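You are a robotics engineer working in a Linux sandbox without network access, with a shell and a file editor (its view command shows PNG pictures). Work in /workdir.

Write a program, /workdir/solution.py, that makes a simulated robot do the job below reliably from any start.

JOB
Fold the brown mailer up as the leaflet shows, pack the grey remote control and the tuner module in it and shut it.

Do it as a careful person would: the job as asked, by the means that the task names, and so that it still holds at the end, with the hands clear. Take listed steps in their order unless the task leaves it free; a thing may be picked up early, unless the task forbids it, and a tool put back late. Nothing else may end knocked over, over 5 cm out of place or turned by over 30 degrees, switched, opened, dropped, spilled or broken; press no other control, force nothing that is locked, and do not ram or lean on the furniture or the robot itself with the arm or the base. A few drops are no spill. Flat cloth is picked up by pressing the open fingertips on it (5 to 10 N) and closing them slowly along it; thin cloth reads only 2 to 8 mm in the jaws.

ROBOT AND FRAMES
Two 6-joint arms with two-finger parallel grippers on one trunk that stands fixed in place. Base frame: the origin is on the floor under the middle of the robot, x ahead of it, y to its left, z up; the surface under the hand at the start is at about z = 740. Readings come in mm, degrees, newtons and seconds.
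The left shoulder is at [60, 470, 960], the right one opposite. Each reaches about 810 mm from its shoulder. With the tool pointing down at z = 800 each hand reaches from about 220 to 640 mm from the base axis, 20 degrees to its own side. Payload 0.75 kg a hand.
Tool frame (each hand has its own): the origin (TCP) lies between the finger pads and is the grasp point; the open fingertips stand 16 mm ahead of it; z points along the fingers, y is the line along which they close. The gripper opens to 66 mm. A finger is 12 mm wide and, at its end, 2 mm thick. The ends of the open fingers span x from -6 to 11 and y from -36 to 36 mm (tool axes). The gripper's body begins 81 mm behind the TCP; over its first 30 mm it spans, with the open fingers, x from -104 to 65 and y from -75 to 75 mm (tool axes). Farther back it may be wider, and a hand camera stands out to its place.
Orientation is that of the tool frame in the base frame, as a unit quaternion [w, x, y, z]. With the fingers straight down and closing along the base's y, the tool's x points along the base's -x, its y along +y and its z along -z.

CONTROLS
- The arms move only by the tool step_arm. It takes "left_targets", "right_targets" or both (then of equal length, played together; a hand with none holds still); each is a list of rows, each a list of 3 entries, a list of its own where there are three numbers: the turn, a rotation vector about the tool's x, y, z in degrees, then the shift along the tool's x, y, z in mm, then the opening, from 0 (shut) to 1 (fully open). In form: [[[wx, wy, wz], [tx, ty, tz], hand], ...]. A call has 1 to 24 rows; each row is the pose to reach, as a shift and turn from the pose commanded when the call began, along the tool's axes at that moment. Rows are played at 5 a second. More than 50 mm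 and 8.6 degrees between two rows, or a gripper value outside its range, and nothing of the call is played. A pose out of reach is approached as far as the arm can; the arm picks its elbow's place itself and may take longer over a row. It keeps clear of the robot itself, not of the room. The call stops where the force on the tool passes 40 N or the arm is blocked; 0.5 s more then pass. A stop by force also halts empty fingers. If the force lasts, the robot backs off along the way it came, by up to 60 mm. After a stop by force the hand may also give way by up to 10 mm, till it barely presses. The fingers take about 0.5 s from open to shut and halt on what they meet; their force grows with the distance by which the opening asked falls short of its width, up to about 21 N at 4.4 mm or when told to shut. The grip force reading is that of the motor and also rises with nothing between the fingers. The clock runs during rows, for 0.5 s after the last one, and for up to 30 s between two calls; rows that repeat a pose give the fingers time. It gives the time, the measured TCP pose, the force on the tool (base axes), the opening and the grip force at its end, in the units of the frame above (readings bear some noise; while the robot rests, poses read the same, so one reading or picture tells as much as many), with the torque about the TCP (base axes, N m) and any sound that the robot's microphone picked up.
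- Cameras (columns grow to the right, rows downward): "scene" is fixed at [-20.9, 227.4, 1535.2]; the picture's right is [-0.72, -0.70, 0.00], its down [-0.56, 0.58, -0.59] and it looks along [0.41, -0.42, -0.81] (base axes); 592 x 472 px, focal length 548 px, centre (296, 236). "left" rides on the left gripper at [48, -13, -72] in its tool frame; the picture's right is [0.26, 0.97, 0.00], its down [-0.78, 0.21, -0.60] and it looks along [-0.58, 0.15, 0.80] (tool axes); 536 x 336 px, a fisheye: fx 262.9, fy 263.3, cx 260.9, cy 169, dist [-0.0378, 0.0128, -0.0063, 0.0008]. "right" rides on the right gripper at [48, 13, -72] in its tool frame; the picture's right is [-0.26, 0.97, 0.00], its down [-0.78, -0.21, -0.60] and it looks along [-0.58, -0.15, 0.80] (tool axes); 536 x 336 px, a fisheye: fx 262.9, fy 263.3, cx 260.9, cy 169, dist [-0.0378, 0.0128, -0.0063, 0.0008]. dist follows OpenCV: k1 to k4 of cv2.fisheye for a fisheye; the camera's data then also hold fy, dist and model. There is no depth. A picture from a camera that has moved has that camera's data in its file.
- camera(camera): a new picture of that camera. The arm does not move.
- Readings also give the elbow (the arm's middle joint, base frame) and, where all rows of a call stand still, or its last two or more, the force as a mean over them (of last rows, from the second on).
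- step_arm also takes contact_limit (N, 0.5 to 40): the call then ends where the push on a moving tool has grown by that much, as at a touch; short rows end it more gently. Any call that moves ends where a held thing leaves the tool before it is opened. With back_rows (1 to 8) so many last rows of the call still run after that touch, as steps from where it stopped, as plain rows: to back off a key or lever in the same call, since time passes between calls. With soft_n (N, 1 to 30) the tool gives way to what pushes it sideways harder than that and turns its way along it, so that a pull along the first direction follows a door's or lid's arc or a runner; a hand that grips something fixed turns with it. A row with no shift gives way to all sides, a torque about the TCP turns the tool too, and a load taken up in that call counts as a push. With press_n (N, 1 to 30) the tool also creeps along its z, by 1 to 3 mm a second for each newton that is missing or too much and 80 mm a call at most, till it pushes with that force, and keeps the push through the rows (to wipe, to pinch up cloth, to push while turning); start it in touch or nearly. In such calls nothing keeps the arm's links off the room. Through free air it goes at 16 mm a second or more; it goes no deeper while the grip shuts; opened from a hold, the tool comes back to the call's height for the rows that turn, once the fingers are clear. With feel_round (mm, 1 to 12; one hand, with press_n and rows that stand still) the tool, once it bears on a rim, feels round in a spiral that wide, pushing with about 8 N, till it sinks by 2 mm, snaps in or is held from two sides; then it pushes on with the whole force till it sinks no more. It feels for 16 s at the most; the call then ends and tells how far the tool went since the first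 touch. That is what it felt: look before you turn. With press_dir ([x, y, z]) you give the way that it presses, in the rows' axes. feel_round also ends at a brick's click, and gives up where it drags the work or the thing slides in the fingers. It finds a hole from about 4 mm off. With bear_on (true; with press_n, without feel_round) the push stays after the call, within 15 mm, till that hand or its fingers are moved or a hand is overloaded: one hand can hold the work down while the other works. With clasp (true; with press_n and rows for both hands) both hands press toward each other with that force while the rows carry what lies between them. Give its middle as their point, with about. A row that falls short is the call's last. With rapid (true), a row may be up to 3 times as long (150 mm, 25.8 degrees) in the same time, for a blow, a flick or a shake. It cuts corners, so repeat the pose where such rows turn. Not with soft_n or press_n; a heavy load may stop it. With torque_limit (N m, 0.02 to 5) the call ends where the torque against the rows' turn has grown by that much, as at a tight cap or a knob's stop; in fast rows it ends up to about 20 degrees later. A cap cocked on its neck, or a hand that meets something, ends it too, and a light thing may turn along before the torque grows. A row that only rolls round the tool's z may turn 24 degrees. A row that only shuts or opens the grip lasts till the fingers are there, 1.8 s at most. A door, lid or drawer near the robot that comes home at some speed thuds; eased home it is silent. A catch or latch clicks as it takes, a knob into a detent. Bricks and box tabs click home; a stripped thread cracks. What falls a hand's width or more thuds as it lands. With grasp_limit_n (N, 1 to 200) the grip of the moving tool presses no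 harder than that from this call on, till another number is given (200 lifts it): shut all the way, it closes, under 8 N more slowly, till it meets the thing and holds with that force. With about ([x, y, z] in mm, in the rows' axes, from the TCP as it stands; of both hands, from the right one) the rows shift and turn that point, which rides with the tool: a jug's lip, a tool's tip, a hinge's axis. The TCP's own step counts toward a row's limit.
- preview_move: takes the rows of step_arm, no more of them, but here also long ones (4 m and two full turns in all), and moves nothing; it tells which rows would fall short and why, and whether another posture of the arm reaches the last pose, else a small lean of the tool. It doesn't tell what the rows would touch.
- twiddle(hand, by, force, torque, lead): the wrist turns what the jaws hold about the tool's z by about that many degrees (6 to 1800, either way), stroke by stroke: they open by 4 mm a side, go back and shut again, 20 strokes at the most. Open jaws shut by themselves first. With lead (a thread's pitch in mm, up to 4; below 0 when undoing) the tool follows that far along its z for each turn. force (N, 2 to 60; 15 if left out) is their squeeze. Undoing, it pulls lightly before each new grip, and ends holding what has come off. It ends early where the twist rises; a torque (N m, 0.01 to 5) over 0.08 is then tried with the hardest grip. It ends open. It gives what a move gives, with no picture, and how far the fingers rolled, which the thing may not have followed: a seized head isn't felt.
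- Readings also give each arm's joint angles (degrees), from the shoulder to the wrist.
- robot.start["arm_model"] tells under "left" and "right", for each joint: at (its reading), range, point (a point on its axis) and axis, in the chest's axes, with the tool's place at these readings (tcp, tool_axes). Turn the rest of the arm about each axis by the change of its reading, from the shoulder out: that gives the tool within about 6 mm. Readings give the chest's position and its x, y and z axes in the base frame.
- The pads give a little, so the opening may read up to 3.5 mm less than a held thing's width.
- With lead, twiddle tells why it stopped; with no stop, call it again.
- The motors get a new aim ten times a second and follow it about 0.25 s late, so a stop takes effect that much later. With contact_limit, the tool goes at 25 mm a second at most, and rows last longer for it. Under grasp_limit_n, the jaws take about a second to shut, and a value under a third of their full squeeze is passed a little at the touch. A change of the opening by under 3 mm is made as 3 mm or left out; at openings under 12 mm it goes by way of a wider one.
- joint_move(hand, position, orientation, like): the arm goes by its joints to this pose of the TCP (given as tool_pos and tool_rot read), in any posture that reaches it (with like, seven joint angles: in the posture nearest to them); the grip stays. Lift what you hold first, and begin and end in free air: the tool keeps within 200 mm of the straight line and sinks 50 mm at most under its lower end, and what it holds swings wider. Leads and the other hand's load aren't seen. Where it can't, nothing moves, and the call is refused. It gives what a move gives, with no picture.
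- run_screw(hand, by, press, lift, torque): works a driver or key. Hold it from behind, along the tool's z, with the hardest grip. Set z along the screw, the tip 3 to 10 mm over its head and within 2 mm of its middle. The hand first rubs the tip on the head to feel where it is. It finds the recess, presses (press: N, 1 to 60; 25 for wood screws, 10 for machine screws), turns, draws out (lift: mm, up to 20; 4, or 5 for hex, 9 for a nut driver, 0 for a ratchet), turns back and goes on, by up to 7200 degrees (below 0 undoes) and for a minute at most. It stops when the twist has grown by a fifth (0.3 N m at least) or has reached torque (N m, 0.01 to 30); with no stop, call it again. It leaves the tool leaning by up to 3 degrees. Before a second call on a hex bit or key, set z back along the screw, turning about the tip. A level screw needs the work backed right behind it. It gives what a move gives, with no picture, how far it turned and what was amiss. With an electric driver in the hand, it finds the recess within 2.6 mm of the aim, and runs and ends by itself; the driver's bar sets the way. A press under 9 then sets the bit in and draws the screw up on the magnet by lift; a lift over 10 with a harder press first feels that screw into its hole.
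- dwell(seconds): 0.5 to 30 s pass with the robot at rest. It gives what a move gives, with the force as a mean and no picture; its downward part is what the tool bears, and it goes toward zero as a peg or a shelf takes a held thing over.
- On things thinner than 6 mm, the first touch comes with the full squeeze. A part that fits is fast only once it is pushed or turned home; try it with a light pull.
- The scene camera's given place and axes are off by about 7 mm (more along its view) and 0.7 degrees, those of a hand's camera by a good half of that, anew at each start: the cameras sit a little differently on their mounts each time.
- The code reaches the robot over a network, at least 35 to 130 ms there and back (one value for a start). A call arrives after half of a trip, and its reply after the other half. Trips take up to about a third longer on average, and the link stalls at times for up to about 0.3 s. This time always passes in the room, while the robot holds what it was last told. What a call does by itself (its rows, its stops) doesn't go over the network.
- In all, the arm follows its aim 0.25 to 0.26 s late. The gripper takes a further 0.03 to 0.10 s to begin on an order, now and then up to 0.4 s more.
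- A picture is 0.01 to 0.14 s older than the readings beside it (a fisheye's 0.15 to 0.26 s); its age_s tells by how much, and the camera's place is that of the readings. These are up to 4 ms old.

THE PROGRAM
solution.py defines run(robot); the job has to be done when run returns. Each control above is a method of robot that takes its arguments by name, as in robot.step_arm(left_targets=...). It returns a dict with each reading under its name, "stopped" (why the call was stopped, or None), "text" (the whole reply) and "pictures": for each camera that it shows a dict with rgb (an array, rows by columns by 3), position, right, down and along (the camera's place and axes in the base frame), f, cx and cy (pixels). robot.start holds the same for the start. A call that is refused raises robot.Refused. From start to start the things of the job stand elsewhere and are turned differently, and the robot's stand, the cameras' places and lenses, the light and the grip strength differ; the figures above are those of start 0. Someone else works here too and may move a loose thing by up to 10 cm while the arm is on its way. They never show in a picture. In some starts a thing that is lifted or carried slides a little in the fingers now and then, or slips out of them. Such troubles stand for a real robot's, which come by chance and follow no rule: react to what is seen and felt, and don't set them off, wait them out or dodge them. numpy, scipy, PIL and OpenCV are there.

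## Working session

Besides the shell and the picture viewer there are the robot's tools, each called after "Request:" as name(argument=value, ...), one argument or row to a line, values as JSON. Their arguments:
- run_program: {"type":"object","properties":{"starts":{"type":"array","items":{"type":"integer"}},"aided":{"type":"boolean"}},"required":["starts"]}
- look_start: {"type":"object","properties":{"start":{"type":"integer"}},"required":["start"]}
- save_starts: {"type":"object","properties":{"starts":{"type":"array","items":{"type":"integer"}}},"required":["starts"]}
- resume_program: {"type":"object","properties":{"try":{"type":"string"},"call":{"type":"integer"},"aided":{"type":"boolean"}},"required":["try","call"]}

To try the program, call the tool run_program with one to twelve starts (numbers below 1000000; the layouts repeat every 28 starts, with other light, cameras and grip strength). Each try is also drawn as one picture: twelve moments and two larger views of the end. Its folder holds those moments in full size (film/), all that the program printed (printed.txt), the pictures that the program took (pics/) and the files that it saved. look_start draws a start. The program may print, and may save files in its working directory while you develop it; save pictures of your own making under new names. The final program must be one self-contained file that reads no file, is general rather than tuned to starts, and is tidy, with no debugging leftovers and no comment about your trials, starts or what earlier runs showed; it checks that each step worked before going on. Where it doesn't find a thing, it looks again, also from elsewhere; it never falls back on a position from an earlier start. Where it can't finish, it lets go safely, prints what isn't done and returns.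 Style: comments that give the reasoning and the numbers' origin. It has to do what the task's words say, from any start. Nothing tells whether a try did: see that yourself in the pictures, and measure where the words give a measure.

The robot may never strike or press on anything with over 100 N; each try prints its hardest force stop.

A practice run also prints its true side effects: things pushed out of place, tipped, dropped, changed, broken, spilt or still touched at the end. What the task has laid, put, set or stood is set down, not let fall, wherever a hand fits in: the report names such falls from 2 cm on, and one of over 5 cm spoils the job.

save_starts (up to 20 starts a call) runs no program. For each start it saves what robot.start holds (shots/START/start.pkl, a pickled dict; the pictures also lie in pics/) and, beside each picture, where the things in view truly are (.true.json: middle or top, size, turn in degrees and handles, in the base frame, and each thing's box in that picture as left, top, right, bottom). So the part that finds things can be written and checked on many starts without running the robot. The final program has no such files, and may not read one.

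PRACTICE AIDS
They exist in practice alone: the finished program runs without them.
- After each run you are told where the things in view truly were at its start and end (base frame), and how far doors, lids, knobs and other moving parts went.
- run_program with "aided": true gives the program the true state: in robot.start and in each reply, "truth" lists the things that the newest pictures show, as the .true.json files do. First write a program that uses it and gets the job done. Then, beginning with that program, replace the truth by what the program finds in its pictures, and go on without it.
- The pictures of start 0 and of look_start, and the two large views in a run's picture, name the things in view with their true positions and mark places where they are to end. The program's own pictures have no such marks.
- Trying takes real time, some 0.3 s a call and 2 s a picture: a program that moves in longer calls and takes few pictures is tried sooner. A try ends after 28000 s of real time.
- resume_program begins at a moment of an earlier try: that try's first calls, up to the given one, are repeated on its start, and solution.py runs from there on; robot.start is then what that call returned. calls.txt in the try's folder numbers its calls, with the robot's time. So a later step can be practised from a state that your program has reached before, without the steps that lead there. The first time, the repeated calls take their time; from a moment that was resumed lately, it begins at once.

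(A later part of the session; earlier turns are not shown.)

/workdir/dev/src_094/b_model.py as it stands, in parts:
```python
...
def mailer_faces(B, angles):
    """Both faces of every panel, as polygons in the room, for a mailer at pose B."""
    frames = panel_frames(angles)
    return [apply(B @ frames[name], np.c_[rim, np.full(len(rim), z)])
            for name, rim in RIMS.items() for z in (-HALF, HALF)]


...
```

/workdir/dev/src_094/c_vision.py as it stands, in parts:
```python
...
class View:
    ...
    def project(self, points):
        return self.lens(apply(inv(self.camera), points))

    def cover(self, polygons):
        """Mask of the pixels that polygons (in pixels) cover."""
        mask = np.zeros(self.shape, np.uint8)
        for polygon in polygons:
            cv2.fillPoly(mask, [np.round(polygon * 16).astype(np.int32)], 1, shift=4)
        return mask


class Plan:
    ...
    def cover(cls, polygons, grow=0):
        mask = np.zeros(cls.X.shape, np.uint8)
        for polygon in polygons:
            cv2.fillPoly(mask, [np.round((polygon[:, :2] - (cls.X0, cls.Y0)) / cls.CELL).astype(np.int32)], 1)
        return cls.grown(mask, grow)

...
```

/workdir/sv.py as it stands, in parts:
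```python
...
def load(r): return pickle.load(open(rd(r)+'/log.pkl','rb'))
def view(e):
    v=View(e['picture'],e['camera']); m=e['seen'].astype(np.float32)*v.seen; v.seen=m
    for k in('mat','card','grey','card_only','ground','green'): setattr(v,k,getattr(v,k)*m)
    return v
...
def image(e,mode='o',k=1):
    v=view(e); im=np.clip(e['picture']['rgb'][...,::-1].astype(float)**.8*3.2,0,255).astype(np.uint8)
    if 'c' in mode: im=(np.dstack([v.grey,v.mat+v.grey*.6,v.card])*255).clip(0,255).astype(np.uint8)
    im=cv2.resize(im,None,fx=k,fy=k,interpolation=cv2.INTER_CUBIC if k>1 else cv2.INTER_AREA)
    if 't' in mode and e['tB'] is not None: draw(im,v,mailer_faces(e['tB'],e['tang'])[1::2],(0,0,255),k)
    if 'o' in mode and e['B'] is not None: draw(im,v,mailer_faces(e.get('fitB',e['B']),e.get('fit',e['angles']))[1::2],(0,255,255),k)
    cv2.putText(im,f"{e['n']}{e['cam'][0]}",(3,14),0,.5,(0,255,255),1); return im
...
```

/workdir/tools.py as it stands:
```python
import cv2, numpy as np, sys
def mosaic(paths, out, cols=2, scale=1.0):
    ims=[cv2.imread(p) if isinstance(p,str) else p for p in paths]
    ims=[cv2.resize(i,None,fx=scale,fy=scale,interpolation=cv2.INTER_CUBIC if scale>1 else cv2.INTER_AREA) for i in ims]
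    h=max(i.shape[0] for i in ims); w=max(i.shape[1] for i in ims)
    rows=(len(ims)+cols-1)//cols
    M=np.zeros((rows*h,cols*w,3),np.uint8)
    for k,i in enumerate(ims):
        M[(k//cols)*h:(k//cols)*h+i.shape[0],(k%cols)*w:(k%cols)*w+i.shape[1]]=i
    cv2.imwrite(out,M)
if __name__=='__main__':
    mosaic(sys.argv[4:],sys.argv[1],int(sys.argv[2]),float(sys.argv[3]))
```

```bash
cd /workdir; head -48 runs/095_start36/say.txt | cut -c1-150 | grep -v "^#[0-9]* \. \(sight_blank\|sync\)"; echo; awk '/MARK crease_left/{f=1} f' runs/095_start30/say.txt | head -26 | cut -c1-170;  echo; awk '/MARK crease_left/{f=1} f' runs/095_start38/say.txt | head -32 | cut -c1-170
```

```text
#15 . find_blank:3 l [203.4 416.4 244.6] e [0 1 1] F [ 3 -7  1] w 65.9 o 1 
#26 . find_blank:3 l [203.2 415.6 243.6] e [0 0 0] F [ 4 -6  0] w 65.9 o 0 
#33 . cal l n186 s0.63 e0.17 misfit 0.1 off [ 7.9  0.7 -0.2]
#37 . find_blank:3 l [191.8 419.6 244. ] e [0 0 0] F [ 4 -5 -1] w 65.9 o 0 
#38 TROUBLE ['set_up:1136', 'calibrate:844'] Trouble('the arms could not be calibrated on the blank')
#39 . back_out:3 l [202.4 416.1 244.2] e [-1  1  0] F [ 2 -1 -2] w 65.9 o 0 
#40 . retreat:8 l [203.4 416.2 244.4] e [0 0 1] F [ 4 -6  2] w 65.9 o 1 
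#41 . back_out:3 r [-128.2  156.5  245.4] e [0 0 0] F [7 1 3] w 65.9 o 7 
#42 . retreat:8 r [-127.4  157.   243. ] e [ 0  0 -1] F [-5  0 -3] w 65.9 o 5 
#43 . set_up:1 l [203.3 416.4 244.2] e [0 1 1] F [ 3 -5  1] w 65.9 o 6 
#44 . find_blank:3 l [203.3 416.6 244.2] e [0 1 1] F [ 3 -5  2] w 65.9 o 4 
#55 . find_blank:3 l [203.6 415.6 243.1] e [0 0 0] F [ 3 -7  0] w 65.9 o 1 
#64 . cal l n204 s0.88 e0.19 misfit 1.1 off [8.1 2.6 0.2]
#66 . find_blank:3 l [194.7 415.8 243.3] e [ 0 -1  0] F [ 3 -5  1] w 65.9 o 0 
#77 . find_blank:3 l [205.1 415.9 243.4] e [2 0 0] F [ 4 -6  1] w 65.9 o 1 
#78 TROUBLE ['set_up:1136', 'calibrate:844'] Trouble('the arms could not be calibrated on the blank')

#414 MARK crease_left t 909.6 real 459 
#415 . tuck_in:28 r [-29.9 327.9 244. ] e [ 0 -2  0] F [ 6 -3  2] w 65.8 o 2 
#416 . tuck_in:29 l [ 41.7  95.9 236.2] e [-3 -4  1] F [-6  5 -1] w 0.0 o 5 
#417 . tuck_in:31 l [ 35.9   0.5 215.3] e [-1  0  1] F [-7 11 -4] w 0.0 o 5 
#418 . tuck_in:31 l [ 32.5  -1.6 205.6] e [ 0 -1 -1] F [  6 -12   1] w 0.0 o 4 
#419 . tuck_in:38 l [  1.4  -0.2 180.8] e [ 1 -1 -1] F [  7 -12   2] w 0.0 o 5 back=91 lid=10 tuck=69
#420 . tuck_in:38 l [-14.8  -0.7 158.9] e [6 2 0] F [  6 -10   2] w 0.0 o 3 lid=18 tuck=87
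#421 . tuck_in:34 r [ 71.7 135.4 172.4] e [ 1 -1  1] F [-7  3  1] w 0.0 o 9 
#422 . tuck_in:35 r [ 69.5  -5.2 102.8] e [-1 -2  1] F [-7  7  3] w 0.0 o 9 
#423 . tuck_in:36 r [52.3 -1.7 90.3] e [ 0  0 -4] F [10 -7 -5] w 0.0 o 8 
#424 . tuck_in:38 l [-43.1  -3.1 125.6] e [ 1 -2  2] F [ 1 -8  3] w 0.0 o 11 lid=37 tuck=96 B[348  -4   0]
#424 . tuck_in:38 r [42.2 -2.6 87.3] e [-4 -1 -4] F [10 -5 -2] w 0.0 o 8 
#425 . tuck_in:38 l [-44.8  -2.  100.1] e [ 1 -3  2] F [-3 -2  5] w 0.0 o 4 lid=43 tuck=114
#425 . tuck_in:38 r [38.9 -1.9 86.5] e [-2 -1  0] F [ 5  1 -1] w 0.0 o 5 
#426 . tuck_in:38 l [-43.3   1.2  83.3] e [ 5 -1  3] F [-2 -2  4] w 0.0 o 9 tuck=122
#426 . tuck_in:38 r [38.3 -0.  85.9] e [1 0 3] F [ 8 -3  5] w 0.0 o 5 
#427 . tuck_in:38 l [-46.8   1.1  66.7] e [6 0 2] F [-1 -1  2] w 0.0 o 8 lid=52 B[344  -4  -1]
#427 . tuck_in:38 r [33.6 -0.5 81.2] e [-1  0  2] F [ 5 -2  6] w 0.0 o 3 
#428 . tuck_in:41 l [-54.    2.2  65.3] e [ 5  2 -2] F [ 0 -4 -6] w 0.0 o 18 lid=54 tuck=116
#428 . tuck_in:41 r [33.6 -0.9 79.8] e [ 1 -1  6] F [ 4  1 18] w 0.0 o 7 
#429 . tuck_in:43 l [-96.4  -0.5  67. ] e [-1  0 -2] F [ 2 -8 -5] w 0.0 o 15 lid=85 tuck=59 B[342  -5   0]
#429 . tuck_in:43 r [26.1 -0.9 66.3] e [-5 -1 -2] F [ 2 -1 15] w 0.0 o 9 
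#430 . tuck_in:45 r [26.4 -1.7 67.7] e [ 1 -1  4] F [-2  4  4] w 0.0 o 9 lid=82 front=91
#431 . tuck_in:46 l [-96.4  -0.3 156.5] e [-1  0 -3] F [ 0  1 -4] w 0.0 o 5 lid=48 tuck=61 B[339  -5   0]
#431 . tuck_in:46 r [ 24.2  -1.3 153.1] e [-1 -1 -1] F [ 2 -4 -4] w 0.0 o 3 
#432 . shut_lid:3 l [-32.2 330.4 242. ] e [ 2 -1 -2] F [ 6 -3  0] w 66.0 o 5 

#422 MARK crease_left t 917.4 real 467 
#423 . tuck_in:28 r [-28.1 329.3 243.5] e [1 1 0] F [ 6 -3  2] w 65.8 o 2 
#424 . tuck_in:29 l [ 42.9  99.1 235.6] e [-2 -1  0] F [-4  6 -1] w 0.0 o 6 
#425 . tuck_in:31 l [ 36.2   0.1 215.3] e [-1  0  1] F [-5 10 -1] w 0.0 o 5 
#426 . tuck_in:31 l [ 32.7  -0.1 204.5] e [ 0  0 -2] F [  6 -11   1] w 0.0 o 4 
#427 . tuck_in:38 l [  1.1   0.6 180.6] e [ 1  0 -2] F [  6 -11   0] w 0.0 o 5 back=91 lid=11 tuck=67
#428 . tuck_in:38 l [-13.7   0.  157.7] e [ 7  4 -2] F [ 5 -9  1] w 0.0 o 5 lid=19 tuck=89
#429 . tuck_in:34 r [ 74.2 138.9 172.2] e [2 2 1] F [-8  3  1] w 0.0 o 10 
#430 . tuck_in:35 r [ 68.4  -2.6 103.1] e [-2  1  2] F [-9  7  2] w 0.0 o 8 tuck=87
#431 . tuck_in:36 r [52.1 -2.2 90.1] e [-1  1 -4] F [ 9 -6 -4] w 0.0 o 7 
#432 . tuck_in:38 l [-42.3  -1.4 124.8] e [ 3  2 -1] F [-1 -5  2] w 0.0 o 12 lid=40 tuck=96
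#432 . tuck_in:38 r [40.9 -3.8 87.9] e [-6 -1 -3] F [10 -6 -2] w 0.0 o 5 
#433 . tuck_in:38 l [-47.1  -3.1 101.4] e [ 0 -1  1] F [-4 -1  4] w 0.0 o 2 lid=46 tuck=110
#433 . tuck_in:38 r [37.8 -4.5 87.1] e [-4 -2  1] F [ 2  1 -1] w 0.0 o 5 
#434 . tuck_in:38 l [-43.6   0.7  83.3] e [4 1 1] F [-2  0  3] w 0.0 o 11 lid=48 tuck=121
#434 . tuck_in:38 r [38.4 -0.9 84.4] e [0 1 2] F [ 9 -5  4] w 0.0 o 4 
#435 . tuck_in:38 l [-46.4   0.3  67.8] e [6 1 2] F [-2 -1  3] w 0.0 o 9 lid=58
#435 . tuck_in:38 r [34.7 -0.6 80.2] e [-1  2  1] F [ 7 -3  6] w 0.0 o 4 
#436 . tuck_in:41 l [-62.2  -1.9  65.2] e [-3  0 -3] F [-3 -9 -4] w 0.0 o 7 lid=84 tuck=96 B[362  -5  -1]
#436 . tuck_in:41 r [27.9  1.  67.2] e [-5  3 -6] F [3 0 7] w 0.0 o 9 
#437 . tuck_in:43 l [-95.6  -0.6  66. ] e [-1  1 -4] F [ 2 -8 -5] w 0.0 o 11 lid=91 tuck=88
#437 . tuck_in:43 r [26.4  1.4 62.9] e [-5  4 -5] F [ 4 -4 10] w 0.0 o 9 
#438 . tuck_in:45 r [24.3 -0.2 64. ] e [-1  2  0] F [-1  2 -1] w 0.0 o 8 
#439 . tuck_in:46 l [-96.1  -2.2 156.8] e [-1 -1 -3] F [ 1 -1 -5] w 0.0 o 3 
#439 . tuck_in:46 r [ 25.5  -2.1 151.6] e [ 0  0 -2] F [ 0  1 -4] w 0.0 o 5 
#440 . shut_lid:3 l [-35.9 333.7 243.2] e [2 1 0] F [ 6 -3  0] w 66.0 o 7 
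#441 . shut_lid:5 r [-41.6 150.3 189.4] e [-2  0 -1] F [-4  6 -1] w 65.8 o 7 
#442 SURVEY shut_lid:5 r True n267 s1.00 e0.21 B [359.  -7.  -0.] off [-2.  -0.7  0.5] lid=88/91 rfear=83/90
#443 . press_lid:5 r [-33.9  -2.9 136. ] e [-1  2  2] F [-5  9 -1] w 0.0 o 5 
#444 . press_lid:6 r [-32.7  -3.   81.6] e [0 2 2] F [ 0 -2  3] w 0.0 o 4 
#445 . press_lid:7 r [-33.6  -1.6  60.3] e [-1  3 -4] F [ 2 -3  7] w 0.0 o 4 
#446 . press_lid:9 r [-33.1  -2.3 131.1] e [ 0  2 -3] F [ 0 -1 -4] w 0.0 o 4 
```

```bash
cd /workdir && awk '/MARK tilt_front/{f=1} f' runs/095_start43/say.txt | head -105 | cut -c1-175
```

```text
#225 MARK tilt_front t 502.4 real 256 
#226 . hold_floor:3 l [20.9 40.1 87.8] e [-1 -2  3] F [-5  6  2] w 0.0 o 5 
#227 . hold_floor:4 l [19.5 41.3 10.5] e [-3 -1  1] F [-2  1  2] w 0.0 o 4 
#228 . hold_floor:5 l [19.5 42.   3.5] e [-3  0  0] F [-3  1 16] w 0.0 o 3 
#229 . hold_floor:6 r [-73.4  59.3 199.9] e [-3 -1  0] F [-4  8 -1] w 65.8 o 16 
#230 SURVEY hold_floor:6 r True n387 s0.85 e0.22 B [381. -10.  -2.] off [ 4.1  2.1 -0. ] 
#231 . raise_front:12 r [-91.8  44.7  83.7] e [0 1 0] F [0 0 3] w 65.8 o 16 
#232 . raise_front:13 r [-91.4  44.7   8.6] e [1 1 1] F [ 1 -1  2] w 65.8 o 16 
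#233 . raise_front:14 r [-78.9  43.2   8.4] e [ 0 -1  1] F [-4  7  2] w 65.8 o 16 
#234 . raise_front:15 r [-23.1  46.   43.7] e [ 2  2 -3] F [-1 -6 -2] w 66.1 o 15 front=77 B[388 -13   4]
#235 . raise_front:16 r [-52.9  44.9  35.7] e [ 5  1 -1] F [  9 -12  -1] w 3.4 o 16 front=83 B[383 -14   3]
#236 . let_go:1 l [20.2 41.8  4.6] e [-2 -3  1] F [-2  1  2] w 0.0 o 8 front=86 B[379 -16  -1]
#237 . let_go:2 l [19.3 43.3 81.2] e [-3 -1 -3] F [ 0  0 -5] w 0.0 o 7 
#239 . check_upright:2 l [-40.3 149.  188.8] e [ 0 -1 -1] F [ 5 -7  0] w 66.1 o 6 
#240 SURVEY check_upright:2 l True n316 s0.93 e0.20 B [380. -14.  -1.] off [ 1.8  3.5 -0.2] front=89/86
#241 . prop_front:2 l [ -1.6  91.  103. ] e [-2  0  0] F [-2  1  2] w 26.0 o 5  B[377 -17  -1]
#242 . prop_front:3 l [23.1 90.5 13.7] e [0 0 1] F [-2  6  4] w 26.0 o 4 
#243 . prop_front:4 l [27.1 89.2 11.2] e [ 1 -2  4] F [-5  6  8] w 26.0 o 3 front=88 B[378 -20  -3]
#244 . prop_front:5 l [24.6 91.8  7.2] e [-1  1  0] F [ 1  1 25] w 26.0 o 3 lfear=78 lout=2
#245 . fold_right:10 r [-59.   41.2  38.4] e [-2  1  2] F [-1  2 -1] w 20.2 o 25 front=86
#246 . fold_right:11 r [-59.5  40.5 105.7] e [-2  1 -1] F [ 1  0 -4] w 20.2 o 25 
#248 . check_upright:2 r [-39.3 151.3 189.4] e [ 1  1 -1] F [ 6 -6 -1] w 65.8 o 25 
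#249 SURVEY check_upright:2 r True n294 s0.90 e0.28 B [381. -19.  -3.] off [3.3 1.7 0.4] front=91/86
#250 . raise_back:12 r [236.6  84.4 135.8] e [3 4 1] F [-7  4  2] w 65.8 o 25 
#251 . raise_back:13 r [249.   45.6  60.7] e [-1 -1  2] F [-8  5  4] w 65.8 o 26 
#253 . raise_back:15 r [ 23.3  42.6 216. ] e [ 3  3 -2] F [ 7 -5 -3] w 65.8 o 25 front=84 back=88 lfear=80 lid=9 B[381 -19  -1]
#254 . raise_back:16 l [16.8 92.1  7.6] e [-5 -4  1] F [-3  3 23] w 2.2 o 8 lfear=89 lbear=90 tuck=2
#255 . raise_back:17 r [ 30.2  86.5 198.4] e [ 0  1 -1] F [ 6 -6 -4] w 65.8 o 23 lid=1
#256 . check_upright:2 r [-40.5 150.4 190.4] e [0 0 0] F [ 0  0 -4] w 65.8 o 22  B[383 -19   0]
#257 SURVEY check_upright:2 r True n313 s0.86 e0.49 B [386. -16.   0.] off [3.  3.  0.2] front=90/84 back=88/88 lfear=83/89 linn=41/36
#258 . lift_side:3 r [-24.2 234.1  44.7] e [-2  2  0] F [1 0 2] w 0.0 o 21 
#259 . lift_side:4 r [-22.5 226.3   8.5] e [ 0  0 -1] F [-4  1  3] w 0.0 o 21 
#260 . lift_side:5 r [-20.9 173.5  32.7] e [ 1  2 -1] F [-4  4  4] w 0.0 o 22 rout=8 rtop=12 rinn=51
#262 . lift_side:7 r [-21.9 158.2  67.2] e [ 0  2 -2] F [1 0 2] w 0.0 o 21 rout=42 rtop=2 rinn=25
#263 . roll_side:6 r [-22.8 165.4  59.2] e [-1  2 -1] F [ 0 -1  2] w 0.0 o 21 
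#264 . roll_side:7 r [-22.5 150.6  49.3] e [-1  1  0] F [-4  3  4] w 0.0 o 21 
#265 . roll_side:8 r [-21.8 105.   72.7] e [0 1 0] F [-6  8  3] w 21.6 o 22 rfear=90 rbear=90 rout=90 B[385 -18   1]
#266 . steer_tips:7 r [-19.   97.6  63.6] e [3 3 3] F [ 4  2 16] w 22.7 o 22 back=86 lbear=92 rfear=103 rbear=125 rout=92 rtop=74
#267 STOP stopped in row 8 (right hand): the force on the tool passed its limit at 40 N (t
#267 . sync left
#268 . steer_tips:7 r [-7.5 90.1 64.5] e [0 0 0] F [ 4 -4  2] w 26.0 o 23 rfear=89 rbear=89 rout=89 rtop=78 rinn=29 B[392 -12   3]
#269 . back_out:3 r [-7.2 89.8 68.3] e [0 0 4] F [ 2 -3 -3] w 42.0 o 22 rtop=59
#270 . back_out:12 r [-26.6  95.9 152.3] e [ 0 -2  6] F [ 1 -1 -5] w 42.0 o 24 rfear=84 rtop=43 rinn=25 B[390 -13   1]
#271 . back_out:12 r [-27.6  97.9 236.7] e [-1  0  7] F [ 1 -1 -5] w 42.0 o 23 
#272 . lock_side:20 r [-39.1 150.6 196.1] e [1 1 6] F [ 5 -6  0] w 66.1 o 24 
#272 . sync right
#274 SURVEY lock_side:20 r True n309 s0.93 e0.32 B [394. -11.   1.] off [2.8 2.1 0.3] front=89/83 lfear=83/90 rbear=82/89 rout=50/89 rtop=53/43 rinn=12/25
#275 . roll_side:6 r [-22.7 165.6  59.1] e [-1  2 -1] F [1 0 2] w 0.0 o 22 rbear=83 rout=51
#276 . roll_side:7 r [-22.8 149.2  48.3] e [-1 -1 -1] F [-4  3  3] w 0.0 o 22 
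#277 . roll_side:8 r [-23.7 100.7  73.3] e [-2 -3  1] F [-4  5  2] w 22.4 o 21 rfear=88 rbear=88 rout=82 rtop=46
#278 . steer_tips:7 r [-26.4  91.7  59.6] e [-4 -3 -1] F [ 2 -2 14] w 23.2 o 21 rfear=96 rout=88 rtop=71 rinn=46
#279 . steer_tips:7 r [-22.1  81.2  42.8] e [ 0 -2  3] F [-6  7  4] w 28.8 o 21 rfear=93 rbear=90 rout=90 rtop=83 rinn=56
#280 . steer_tips:7 r [-21.2  90.6  32.7] e [1 0 0] F [ 6 -8 -3] w 9.8 o 20 lbear=90 rfear=90 rtop=70 rinn=110 B[389 -15   0]
#281 . seat_tabs:7 r [-20.2  91.4  32.7] e [2 1 1] F [-4  6  0] w 8.4 o 21 rtop=74 rinn=107
#282 . seat_tabs:8 r [-22.3  91.9  15.8] e [ 0  1 -2] F [ 3 -3 14] w 8.7 o 20 
#283 . seat_tabs:12 r [-23.3  91.7  20.7] e [-1  1 -5] F [-2  3 -1] w 13.7 o 21 rinn=105
#284 . seat_tabs:13 r [-19.6  89.6  18.7] e [ 2 -1  2] F [-1  1  4] w 14.0 o 20 
#285 . seat_tabs:14 r [-18.3  91.2  17.9] e [4 1 1] F [0 1 7] w 8.7 o 21 
#286 . seat_tabs:15 r [-18.2  91.7  13.8] e [4 1 5] F [ 2  2 25] w 8.7 o 20 
#287 . seat_tabs:12 r [-24.6  90.1  23. ] e [-3  0 -3] F [ 1  1 -5] w 13.7 o 21 
#288 . seat_tabs:13 r [-20.3  89.7  20.1] e [ 2 -1  3] F [0 0 3] w 13.7 o 21 
#289 . seat_tabs:14 r [-19.8  91.3  19.3] e [2 1 2] F [1 1 5] w 8.7 o 21  B[391 -14   1]
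#290 . seat_tabs:15 r [-19.3  91.6  13.3] e [3 1 4] F [ 1  3 25] w 8.7 o 20 rtop=76
#291 . seat_tabs:16 r [-20.5  93.4  12.8] e [-1  2 -3] F [ 1  0 -5] w 26.9 o 22 
#292 . seat_tabs:17 r [-19.9  90.2  72.8] e [ 0 -1 -3] F [ 0  0 -4] w 26.9 o 22 
#293 . lock_side:20 r [-40.7 150.5 188.6] e [-1  1 -1] F [ 6 -6 -1] w 65.8 o 21 lid=-1
#294 SURVEY lock_side:20 r True n312 s0.95 e0.24 B [394. -12.   1.] off [3.5 2.2 0.3] lfear=83/90 rfear=80/90 rbear=82/90 rout=89/90 rtop=50/75 rinn=60/104
#295 . straddle_side:9 r [-22.1  92.4 123.3] e [0 0 1] F [-4  5  2] w 33.9 o 21 
#296 . straddle_side:10 r [-22.3  86.   50.4] e [0 0 0] F [1 0 3] w 33.9 o 21 
#297 . straddle_side:11 r [-22.6  82.   41. ] e [-1 -1  1] F [-4  6  1] w 30.8 o 21 
#298 . steer_tips:7 r [-23.5  89.9  29.5] e [-2 -1 -3] F [  6 -10   0] w 9.8 o 19 rtop=74
#299 . seat_tabs:7 r [-22.5  90.6  31.8] e [-1  0  0] F [-5  8  1] w 8.4 o 21 
#300 . seat_tabs:8 r [-24.2  91.5  15.8] e [-2  1 -2] F [ 2  0 13] w 8.7 o 20 rtop=76
#301 . seat_tabs:12 r [-23.4  89.7  23.2] e [-1 -1 -3] F [-3  5 -1] w 13.7 o 20 
#302 . seat_tabs:13 r [-20.3  89.3  18.9] e [ 2 -1  2] F [0 2 4] w 14.0 o 21 
#303 . seat_tabs:14 r [-19.6  90.7  18.1] e [2 0 1] F [-2  3  4] w 8.7 o 20 rtop=74
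#304 . seat_tabs:15 r [-18.9  91.1  13.8] e [3 1 5] F [ 2  2 25] w 8.7 o 21 rtop=76
#305 STOP stopped in row 2 (right hand): the force on the tool passed its limit at 40 N (t
#305 . sync left
#306 . seat_tabs:12 r [-23.9  92.    5.3] e [0 0 0] F [ 2 -2  0] w 17.9 o 18 rtop=74
#307 . back_out:3 r [-22.   93.4   6.6] e [2 1 1] F [ 0  0 -5] w 33.9 o 21 
#308 . back_out:12 r [-37.9  86.   92.8] e [ 2 -2  5] F [ 0 -1 -6] w 33.9 o 20 
#309 . back_out:12 r [-39.5  87.7 177.2] e [ 0 -1  6] F [ 0 -1 -5] w 33.9 o 21 
#310 . lock_side:20 r [-38.2 150.5 195.9] e [2 1 6] F [ 4 -5 -1] w 65.8 o 19 
#310 . sync right
#312 SURVEY lock_side:20 r True n300 s0.90 e0.28 B [394. -12.   1.] off [4.2 2.9 0.3] lfear=83/90 rfear=80/90 rbear=82/90 rout=89/90 rtop=50/74 rinn=60/105
#313 . straddle_side:9 r [-21.7  90.9 122.1] e [ 0 -1  0] F [-4  5  1] w 33.9 o 20 
#314 . straddle_side:10 r [-22.3  84.9  49.7] e [ 0 -1 -1] F [ 2 -1  3] w 33.9 o 20 
#315 . straddle_side:11 r [-21.4  82.4  40.8] e [1 0 0] F [-5  6  1] w 30.8 o 20 
#316 . steer_tips:7 r [-23.8  89.7  30. ] e [-2 -1 -2] F [ 4 -6 -1] w 10.1 o 19 
#317 . seat_tabs:7 r [-22.7  90.1  31.2] e [-1  0 -1] F [-6  7  1] w 8.7 o 20 
#318 . seat_tabs:8 r [-23.6  90.8  15.6] e [-2  0 -2] F [ 1  0 13] w 8.7 o 21 rtop=76
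#319 . seat_tabs:12 r [-22.3  91.9  22. ] e [ 0  1 -4] F [-2  3 -1] w 13.7 o 21 
#320 . seat_tabs:13 r [-19.9  89.2  19. ] e [ 2 -1  2] F [-1  1  3] w 14.0 o 21 
#321 . seat_tabs:14 r [-18.8  90.4  18.3] e [3 0 1] F [-1  2  5] w 8.7 o 22 rtop=74
#322 . seat_tabs:15 r [-18.5  90.8  12.5] e [3 0 4] F [-2  6 23] w 8.7 o 20 
#323 . seat_tabs:12 r [-23.6  89.7  24.9] e [-2 -1 -1] F [ 2 -1 -4] w 13.7 o 22 rtop=71 rinn=108
#324 . seat_tabs:13 r [-20.1  88.8  17.6] e [ 2 -2  1] F [-2  3  2] w 13.7 o 22 front=82
#325 . seat_tabs:14 r [-19.7  90.4  17.1] e [2 0 0] F [0 3 3] w 8.7 o 21 rtop=68 rinn=112
#326 . seat_tabs:15 r [-19.4  90.7  13.7] e [3 0 5] F [-1  5 24] w 8.7 o 20 rtop=70 rinn=110
#327 . seat_tabs:16 r [-21.4  89.9  14.1] e [-1 -1 -3] F [ 1 -1 -6] w 26.9 o 22 rtop=68 rinn=102
#328 . seat_tabs:17 r [-20.9  89.5  75.8] e [-1 -1 -1] F [ 1  0 -6] w 26.6 o 21 rfear=84 rbear=84 rout=56 rtop=47 rinn=66
#329 . lock_side:20 r [-39.4 150.6 188.2] e [ 1  1 -2] F [ 6 -6 -1] w 65.5 o 19 
#330 SURVEY lock_side:20 r True n313 s0.89 e0.34 B [394.  -9.   1.] off [3.5 6.3 0.1] lfear=83/90 lbear=99/90 rout=48/56 rinn=53/65
#330 TROUBLE ['fold_right:1510', 'lock_side:1492'] Trouble('the tabs of the right wall did not click home')
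```

```bash
cd /workdir && awk '/MARK pack_remote/{f=1} f' runs/095_start30/say.txt | grep -E "SURVEY|B\[" | head -16 | cut -c1-150; for r in 30 38; do echo; awk '/MARK tilt_front/{f=1} /MARK fold_left/{f=0} f' runs/095_start$r/say.txt | grep -E "prop_front:5|raise_back:1[56]|roll_side:8|steer_tips|seat_tabs:[78]|HEARD|SURVEY|press_top:4|fold_left:2[0-2]" | cut -c1-160; done; ls runs/095_start43 runs/095_start43/pics | head -20; K=1 C=3 python3 sv.py 95_36:5,7,9,11,13,16
```

```text
#362 SURVEY hold_front:2 l True n224 s0.91 e0.22 B [371. -10.   4.] off [ 9.5  1.3 -0.1] lfear=82/90 linn=90/85 rbear=84/90
#366 . slide_tray:3 l [-63.5  40.7  38.5] e [ 2 -2  0] F [  5 -10  -1] w 1.8 o 3  B[353  -4   0]
#369 SURVEY crease_lid:4 r True n233 s0.82 e0.29 B [362.  -3.  -1.] off [ 9.5  1.2 -0.6] lfear=82/90 linn=90/85 rbear=84/90
#375 . crease_tuck:13 r [ 29.7  50.7 192.4] e [-1 -2  0] F [-1 -1  0] w 1.8 o 5 lid=0 tuck=56 B[354  -2   0]
#382 . crease_wing:18 r [ 54.6  48.9 117.4] e [-2 -2 -2] F [ 2 -1  1] w 6.1 o 5 lid=0 rwin=172 B[352  -1   0]
#390 SURVEY crease_lid:11 l True n201 s0.93 e0.27 B [362.   1.  -0.] off [ 9.6  1.9 -0. ] tuck=52/52 lfear=82/90 linn=90/85 rfear=84/90 rbear=84/90 rw
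#393 SURVEY hold_front:2 r True n188 s0.92 e0.16 B [361.   1.  -0.] off [ 9.2  1.7 -0.1] lfear=82/90 linn=90/85 rfear=83/90 rbear=82/90
#400 SURVEY crease_lid:4 l True n150 s0.55 e0.38 B [361.   2.  -0.] off [ 9.1  2.8 -0.3] front=84/90 tuck=41/52 lfear=81/90 linn=90/85 rfear=83/90 rbe
#408 . free_front:1 r [-58.   29.3  39.2] e [ 0 -1  1] F [-2  3 -1] w 1.8 o 3  B[350  -2   0]
#413 SURVEY crease_lid:11 r True n190 s0.86 e0.21 B [360.  -1.  -0.] off [10.   0.8 -0.3] tuck=39/52 lfear=81/90 linn=90/85 lwin=92/92 rfear=83/90 rbe
#424 . tuck_in:38 l [-43.1  -3.1 125.6] e [ 1 -2  2] F [ 1 -8  3] w 0.0 o 11 lid=37 tuck=96 B[348  -4   0]
#427 . tuck_in:38 l [-46.8   1.1  66.7] e [6 0 2] F [-1 -1  2] w 0.0 o 8 lid=52 B[344  -4  -1]
#429 . tuck_in:43 l [-96.4  -0.5  67. ] e [-1  0 -2] F [ 2 -8 -5] w 0.0 o 15 lid=85 tuck=59 B[342  -5   0]
#431 . tuck_in:46 l [-96.4  -0.3 156.5] e [-1  0 -3] F [ 0  1 -4] w 0.0 o 5 lid=48 tuck=61 B[339  -5   0]
#434 SURVEY shut_lid:5 r True n241 s0.99 e0.14 B [348.  -4.  -0.] off [ 9.5  1.3 -0.4] lid=48/48 tuck=94/61 lfear=81/90 linn=90/85 rfear=83/90
#441 SURVEY take_stock:6 r True n197 s0.97 e0.11 B [349.  -3.  -0.] off [ 9.6  1.7 -0.5] front=83/91 tuck=94/61 lfear=81/90 linn=90/85 rfear=83/90

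#216 SURVEY hold_floor:6 r True n377 s0.93 e0.22 B [374. -12.   0.] off [10.4  1.7  0.2] ltop=0/7 linn=27/19
#226 SURVEY check_upright:2 l True n315 s0.96 e0.20 B [375. -14.   1.] off [ 9.1  2.5 -0.3] front=91/87 ltop=0/7 linn=29/19
#230 . prop_front:5 l [24.4 91.4  7.3] e [-2  0  1] F [ 0  4 28] w 25.9 o 4 lfear=78
#235 SURVEY check_upright:2 r True n288 s0.92 e0.21 B [374. -20.  -1.] off [9.4 0.8 0.5] front=92/88 lfear=83/78 ltop=0/7 linn=28/19
#239 . raise_back:15 r [ 25.   41.4 215.3] e [ 4  2 -2] F [ 7 -5 -2] w 65.8 o 26 back=87 lid=9 lfear=80 B[367 -20   1]
#240 . raise_back:16 l [20.9 94.2  8. ] e [-4 -3  1] F [-1  3 23] w 1.9 o 8 lfear=88 lbear=90 front=87 tuck=2 B[370 -19   3]
#243 SURVEY check_upright:2 r True n312 s0.86 e0.50 B [380. -17.   3.] off [ 9.9  1.9 -0.3] back=88/88 lfear=83/88 ltop=0/7 linn=29/19
#251 . roll_side:8 r [-21.6 105.   73. ] e [0 1 0] F [-5  9  3] w 22.1 o 23 rbear=90 rout=90 rtop=5 rfear=90
#252 . steer_tips:7 r [-28.1  92.5  56.1] e [-6 -2 -5] F [ 3 -2  8] w 22.8 o 21 rout=87 rtop=88 rinn=37
#253 . steer_tips:7 r [-22.4  81.6  41.9] e [ 0 -1  2] F [-4  3  4] w 30.4 o 22 rtop=96 rinn=42
#254 . steer_tips:7 r [-19.9  90.3  34.5] e [ 2 -1  2] F [ 7 -7 -2] w 9.4 o 22 rout=90 rtop=70 rinn=110
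#255 . seat_tabs:7 r [-20.3  90.4  33.9] e [2 0 2] F [-6  7  6] w 8.4 o 23 rtop=79 rinn=102
#256 HEARD click, click
#256 . seat_tabs:8 r [-21.5  90.8  16.4] e [ 0  0 -2] F [ 2  1 14] w 9.2 o 22 rtop=82 rinn=98
#261 . press_top:4 r [-22.8  88.6  64.5] e [-1  0 -1] F [ 2  3 20] w 0.0 o 20 rtop=95 rinn=85
#264 SURVEY lock_side:20 r True n277 s0.91 e0.35 B [380. -17.   3.] off [9.8 1.5 0.5] lfear=83/89 ltop=0/7 linn=28/19 rfear=84/90 rbear=83/90 rout=89/90
#272 SURVEY fold_left:9 r True n253 s0.88 e0.23 B [380. -16.   2.] off [10.1  1.4  0.1] lbear=90/82 ltop=0/7 linn=29/19 rfear=84/90 rbear=82/90
#278 . fold_left:20 r [17.4 89.2  5.3] e [-1  0 -1] F [ 0  2 20] w 8.2 o 3 rinn=87 B[372 -16   0]
#279 . fold_left:21 l [-43.4 146.1 189.1] e [-3 -4 -1] F [-3  4  0] w 65.8 o 19 
#280 SURVEY fold_left:21 l True n248 s0.70 e0.48 B [383. -15.  -0.] off [10.7  0.9 -0.3] lbear=90/82 ltop=0/7 rfear=84/90 rbear=82/90
#288 . roll_side:8 l [-23.2 105.7  71.3] e [-1  2 -1] F [-7 11  3] w 21.9 o 20 lfear=90 lbear=90 lout=90 ltop=11
#289 . steer_tips:7 l [-20.6  98.5  59.1] e [ 1  4 -2] F [ 1  6 18] w 21.9 o 20 lfear=92 lbear=93 ltop=99 linn=24 B[374 -16  -1]
#290 . steer_tips:7 l [-23.1  81.8  42.3] e [-1 -1  2] F [-6  9  4] w 30.3 o 21 lfear=89 lbear=89 linn=38
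#291 . steer_tips:7 l [-18.9  91.   34.2] e [3 0 2] F [ 5 -7 -1] w 9.8 o 21 ltop=76 linn=104
#292 HEARD click, click
#292 . seat_tabs:7 l [-18.7  91.1  34. ] e [3 1 2] F [-3  9  4] w 8.4 o 20 ltop=81 linn=100
#293 . seat_tabs:8 l [-19.6  91.7  17. ] e [ 2  1 -1] F [ 4 -1 15] w 9.0 o 20 ltop=83 linn=98
#298 . press_top:4 l [-22.6  88.5  63.9] e [-1 -1 -1] F [ 3 -2 22] w 0.0 o 19 ltop=95 linn=86
#301 SURVEY lock_side:20 l True n249 s0.82 e0.31 B [383. -13.  -1.] off [9.2 2.8 0.2] lfear=84/90 lout=89/90 linn=90/85 rfear=84/90 rbear=82/90

#223 SURVEY hold_floor:6 r True n316 s0.79 e0.28 B [376. -12.  -1.] off [-1.2  0.6  0.6] 
#233 SURVEY check_upright:2 l True n306 s0.91 e0.20 B [375. -18.  -1.] off [-1.7  1.4  0.3] front=91/88
#237 . prop_front:5 l [24.8 89.8  6.9] e [-1 -1  0] F [ 3 -1 24] w 26.0 o 4 lfear=79
#242 SURVEY check_upright:2 r True n291 s0.89 e0.36 B [376. -23.  -2.] off [-2.3 -0.8  0. ] front=92/87 lfear=85/79
#246 . raise_back:15 r [ 25.   42.2 216. ] e [ 4  2 -2] F [ 7 -5 -3] w 66.0 o 24 back=87 lfear=81 lid=9 B[381 -20   0]
#247 . raise_back:16 l [20.1 93.5  7.5] e [-3 -3  1] F [-1  2 21] w 2.0 o 7 lfear=89 lbear=91 lout=2
#250 SURVEY check_upright:2 r True n271 s0.77 e0.49 B [381. -20.   1.] off [-1.3 -0.1  0.5] back=89/87
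#258 . roll_side:8 r [-23.  103.9  74.1] e [-1  0  1] F [-5  7  2] w 22.5 o 22 rfear=90 rout=90 rbear=90
#259 . steer_tips:7 r [-25.6  93.7  57.9] e [-4 -1 -3] F [ 3 -4  8] w 23.0 o 22 rout=87 rtop=89 rinn=37
#260 . steer_tips:7 r [-22.9  80.4  42.5] e [-1 -3  2] F [-5  6  4] w 30.5 o 22 rtop=86 rinn=52
#261 . steer_tips:7 r [-21.3  88.2  34.9] e [ 1 -3  2] F [ 6 -9 -1] w 9.8 o 22 rout=90 rtop=70 rinn=110
#262 . seat_tabs:7 r [-22.1  89.   34.4] e [ 0 -2  2] F [-5  6  2] w 8.5 o 20 rtop=80 rinn=101
#263 HEARD click, click
#263 . seat_tabs:8 r [-21.7  89.3  19.6] e [ 0 -1  2] F [ 3 -4 16] w 9.2 o 21 
#268 . press_top:4 r [-23.2  90.8  64.8] e [-1  2  0] F [ 1  3 24] w 0.0 o 20 
#271 SURVEY lock_side:20 r True n293 s0.90 e0.48 B [380. -19.   1.] off [-1.9  0.6  0.5] rfear=82/90 rbear=81/90 rout=89/90 rtop=90/81 rinn=90/99
#279 SURVEY fold_left:9 r True n227 s0.80 e0.35 B [380. -19.   0.] off [-1.4  0.5  0.1] lbear=93/83 rfear=83/90 rbear=83/90 rtop=90/81 rinn=90/98
#285 . fold_left:20 r [17.3 92.   4.4] e [-1  3 -2] F [-1  4 24] w 9.0 o 3 rinn=93 B[383 -21  -2]
#286 . fold_left:21 l [-41.8 148.7 189.7] e [-2 -1  0] F [-5  5 -1] w 66.0 o 22 
#287 SURVEY fold_left:21 l True n314 s0.85 e0.24 B [382. -20.  -1.] off [-0.8  1.2  0.8] front=83/89 lbear=93/83 rfear=83/90 rbear=83/90
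#295 . roll_side:8 l [-23.2 103.4  73.1] e [-1 -1  0] F [-5  9  1] w 22.0 o 21 lfear=90 lbear=90 lout=90 ltop=6 linn=28
#296 . steer_tips:7 l [-24.8  95.3  56.5] e [-3  1 -4] F [ 3 -3 10] w 23.0 o 19 lout=86 ltop=83 linn=42
#297 . steer_tips:7 l [-23.8  80.9  41.8] e [-2 -2  2] F [-5  7  5] w 29.0 o 21 lout=90 ltop=96
#298 . steer_tips:7 l [-19.5  90.3  34.6] e [ 2 -1  2] F [ 5 -8 -1] w 10.5 o 22 ltop=70 linn=108
#299 . seat_tabs:7 l [-19.6  91.1  34.1] e [2 1 2] F [-5  9  6] w 8.5 o 21 ltop=73
#300 HEARD click, click
#300 . seat_tabs:8 l [-21.7  91.1  18.7] e [0 1 1] F [ 3 -1 17] w 9.2 o 22 ltop=82 linn=98
#305 . press_top:4 l [-23.3  89.9  64.1] e [-1  1 -1] F [ 2  1 20] w 0.0 o 20 ltop=90 linn=89
#308 SURVEY lock_side:20 l True n250 s0.82 e0.16 B [383. -19.  -2.] off [-1.3  0.4 -0.1] lout=89/90 rfear=83/90 rbear=83/90
runs/095_start43:
calls.txt
film
film.png
log.pkl
moves.pkl
pics
printed.txt
say.txt
solution.py
states.pkl

runs/095_start43/pics:
000_left.json
000_left.png
000_right.json
000_right.png
000_scene.json
000_scene.png
006_scene.json
```

View /workdir/v/a.png

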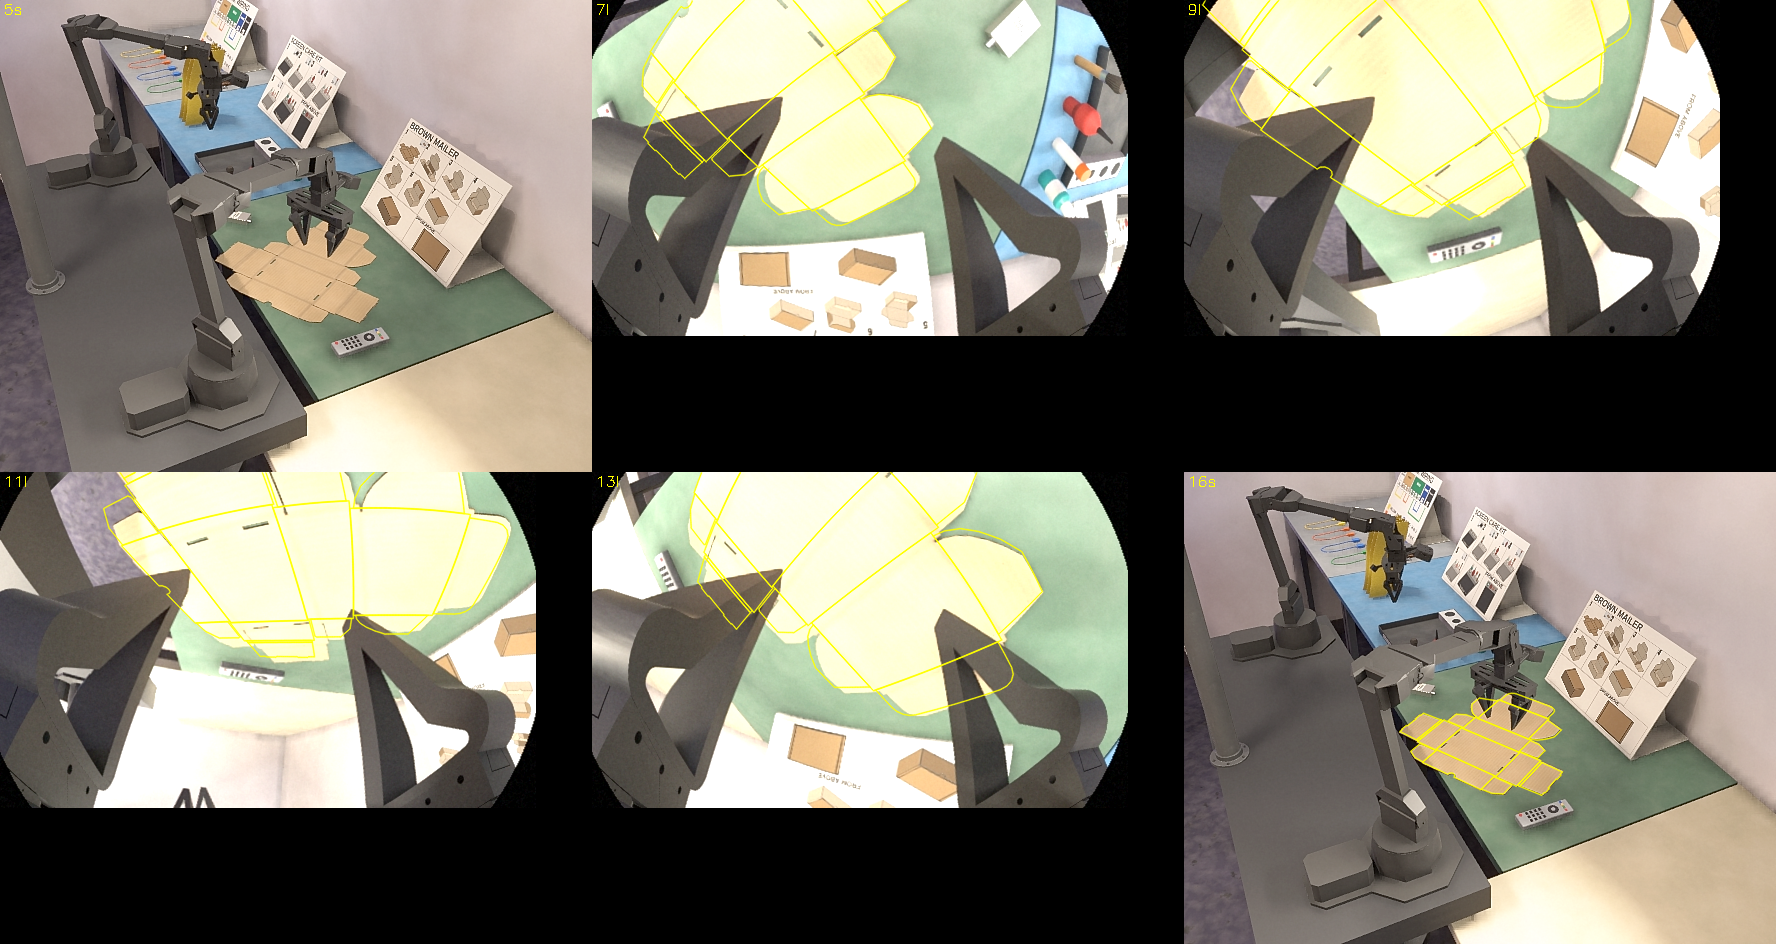

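```bash
cd /workdir && cat > /tmp/a.py <<'EOF'
import sys; sys.path.insert(0,'/workdir')
from sv import *
L=load('95_36'); ims=[]
for e in L[1:4]:
    v=view(e); rgb=e['picture']['rgb']; m=cv2.erode(v.cover([v.project(f) for f in mailer_faces(e['tB'],{})]),np.ones((25,25),np.uint8))*(v.seen>0)>0
    print(e['n'],'card',np.percentile(rgb[m],[10,50,90],axis=0).tolist(),'mat',np.median(rgb[v.green>.8],0))
    ims+=[rgb[...,::-1].copy(),image(e,'c')]
mosaic(ims,'/workdir/v/a.png',2,1)
EOF
python3 /tmp/a.py
```

```text
7 card [[252.0, 247.0, 179.0], [255.0, 254.0, 198.0], [255.0, 255.0, 211.0]] mat [163. 193. 155.]
9 card [[252.0, 235.0, 170.0], [255.0, 253.0, 190.0], [255.0, 255.0, 204.0]] mat [149. 179. 139.]
11 card [[253.0, 252.0, 192.0], [255.0, 255.0, 204.0], [255.0, 255.0, 213.0]] mat [156. 186. 146.]
```

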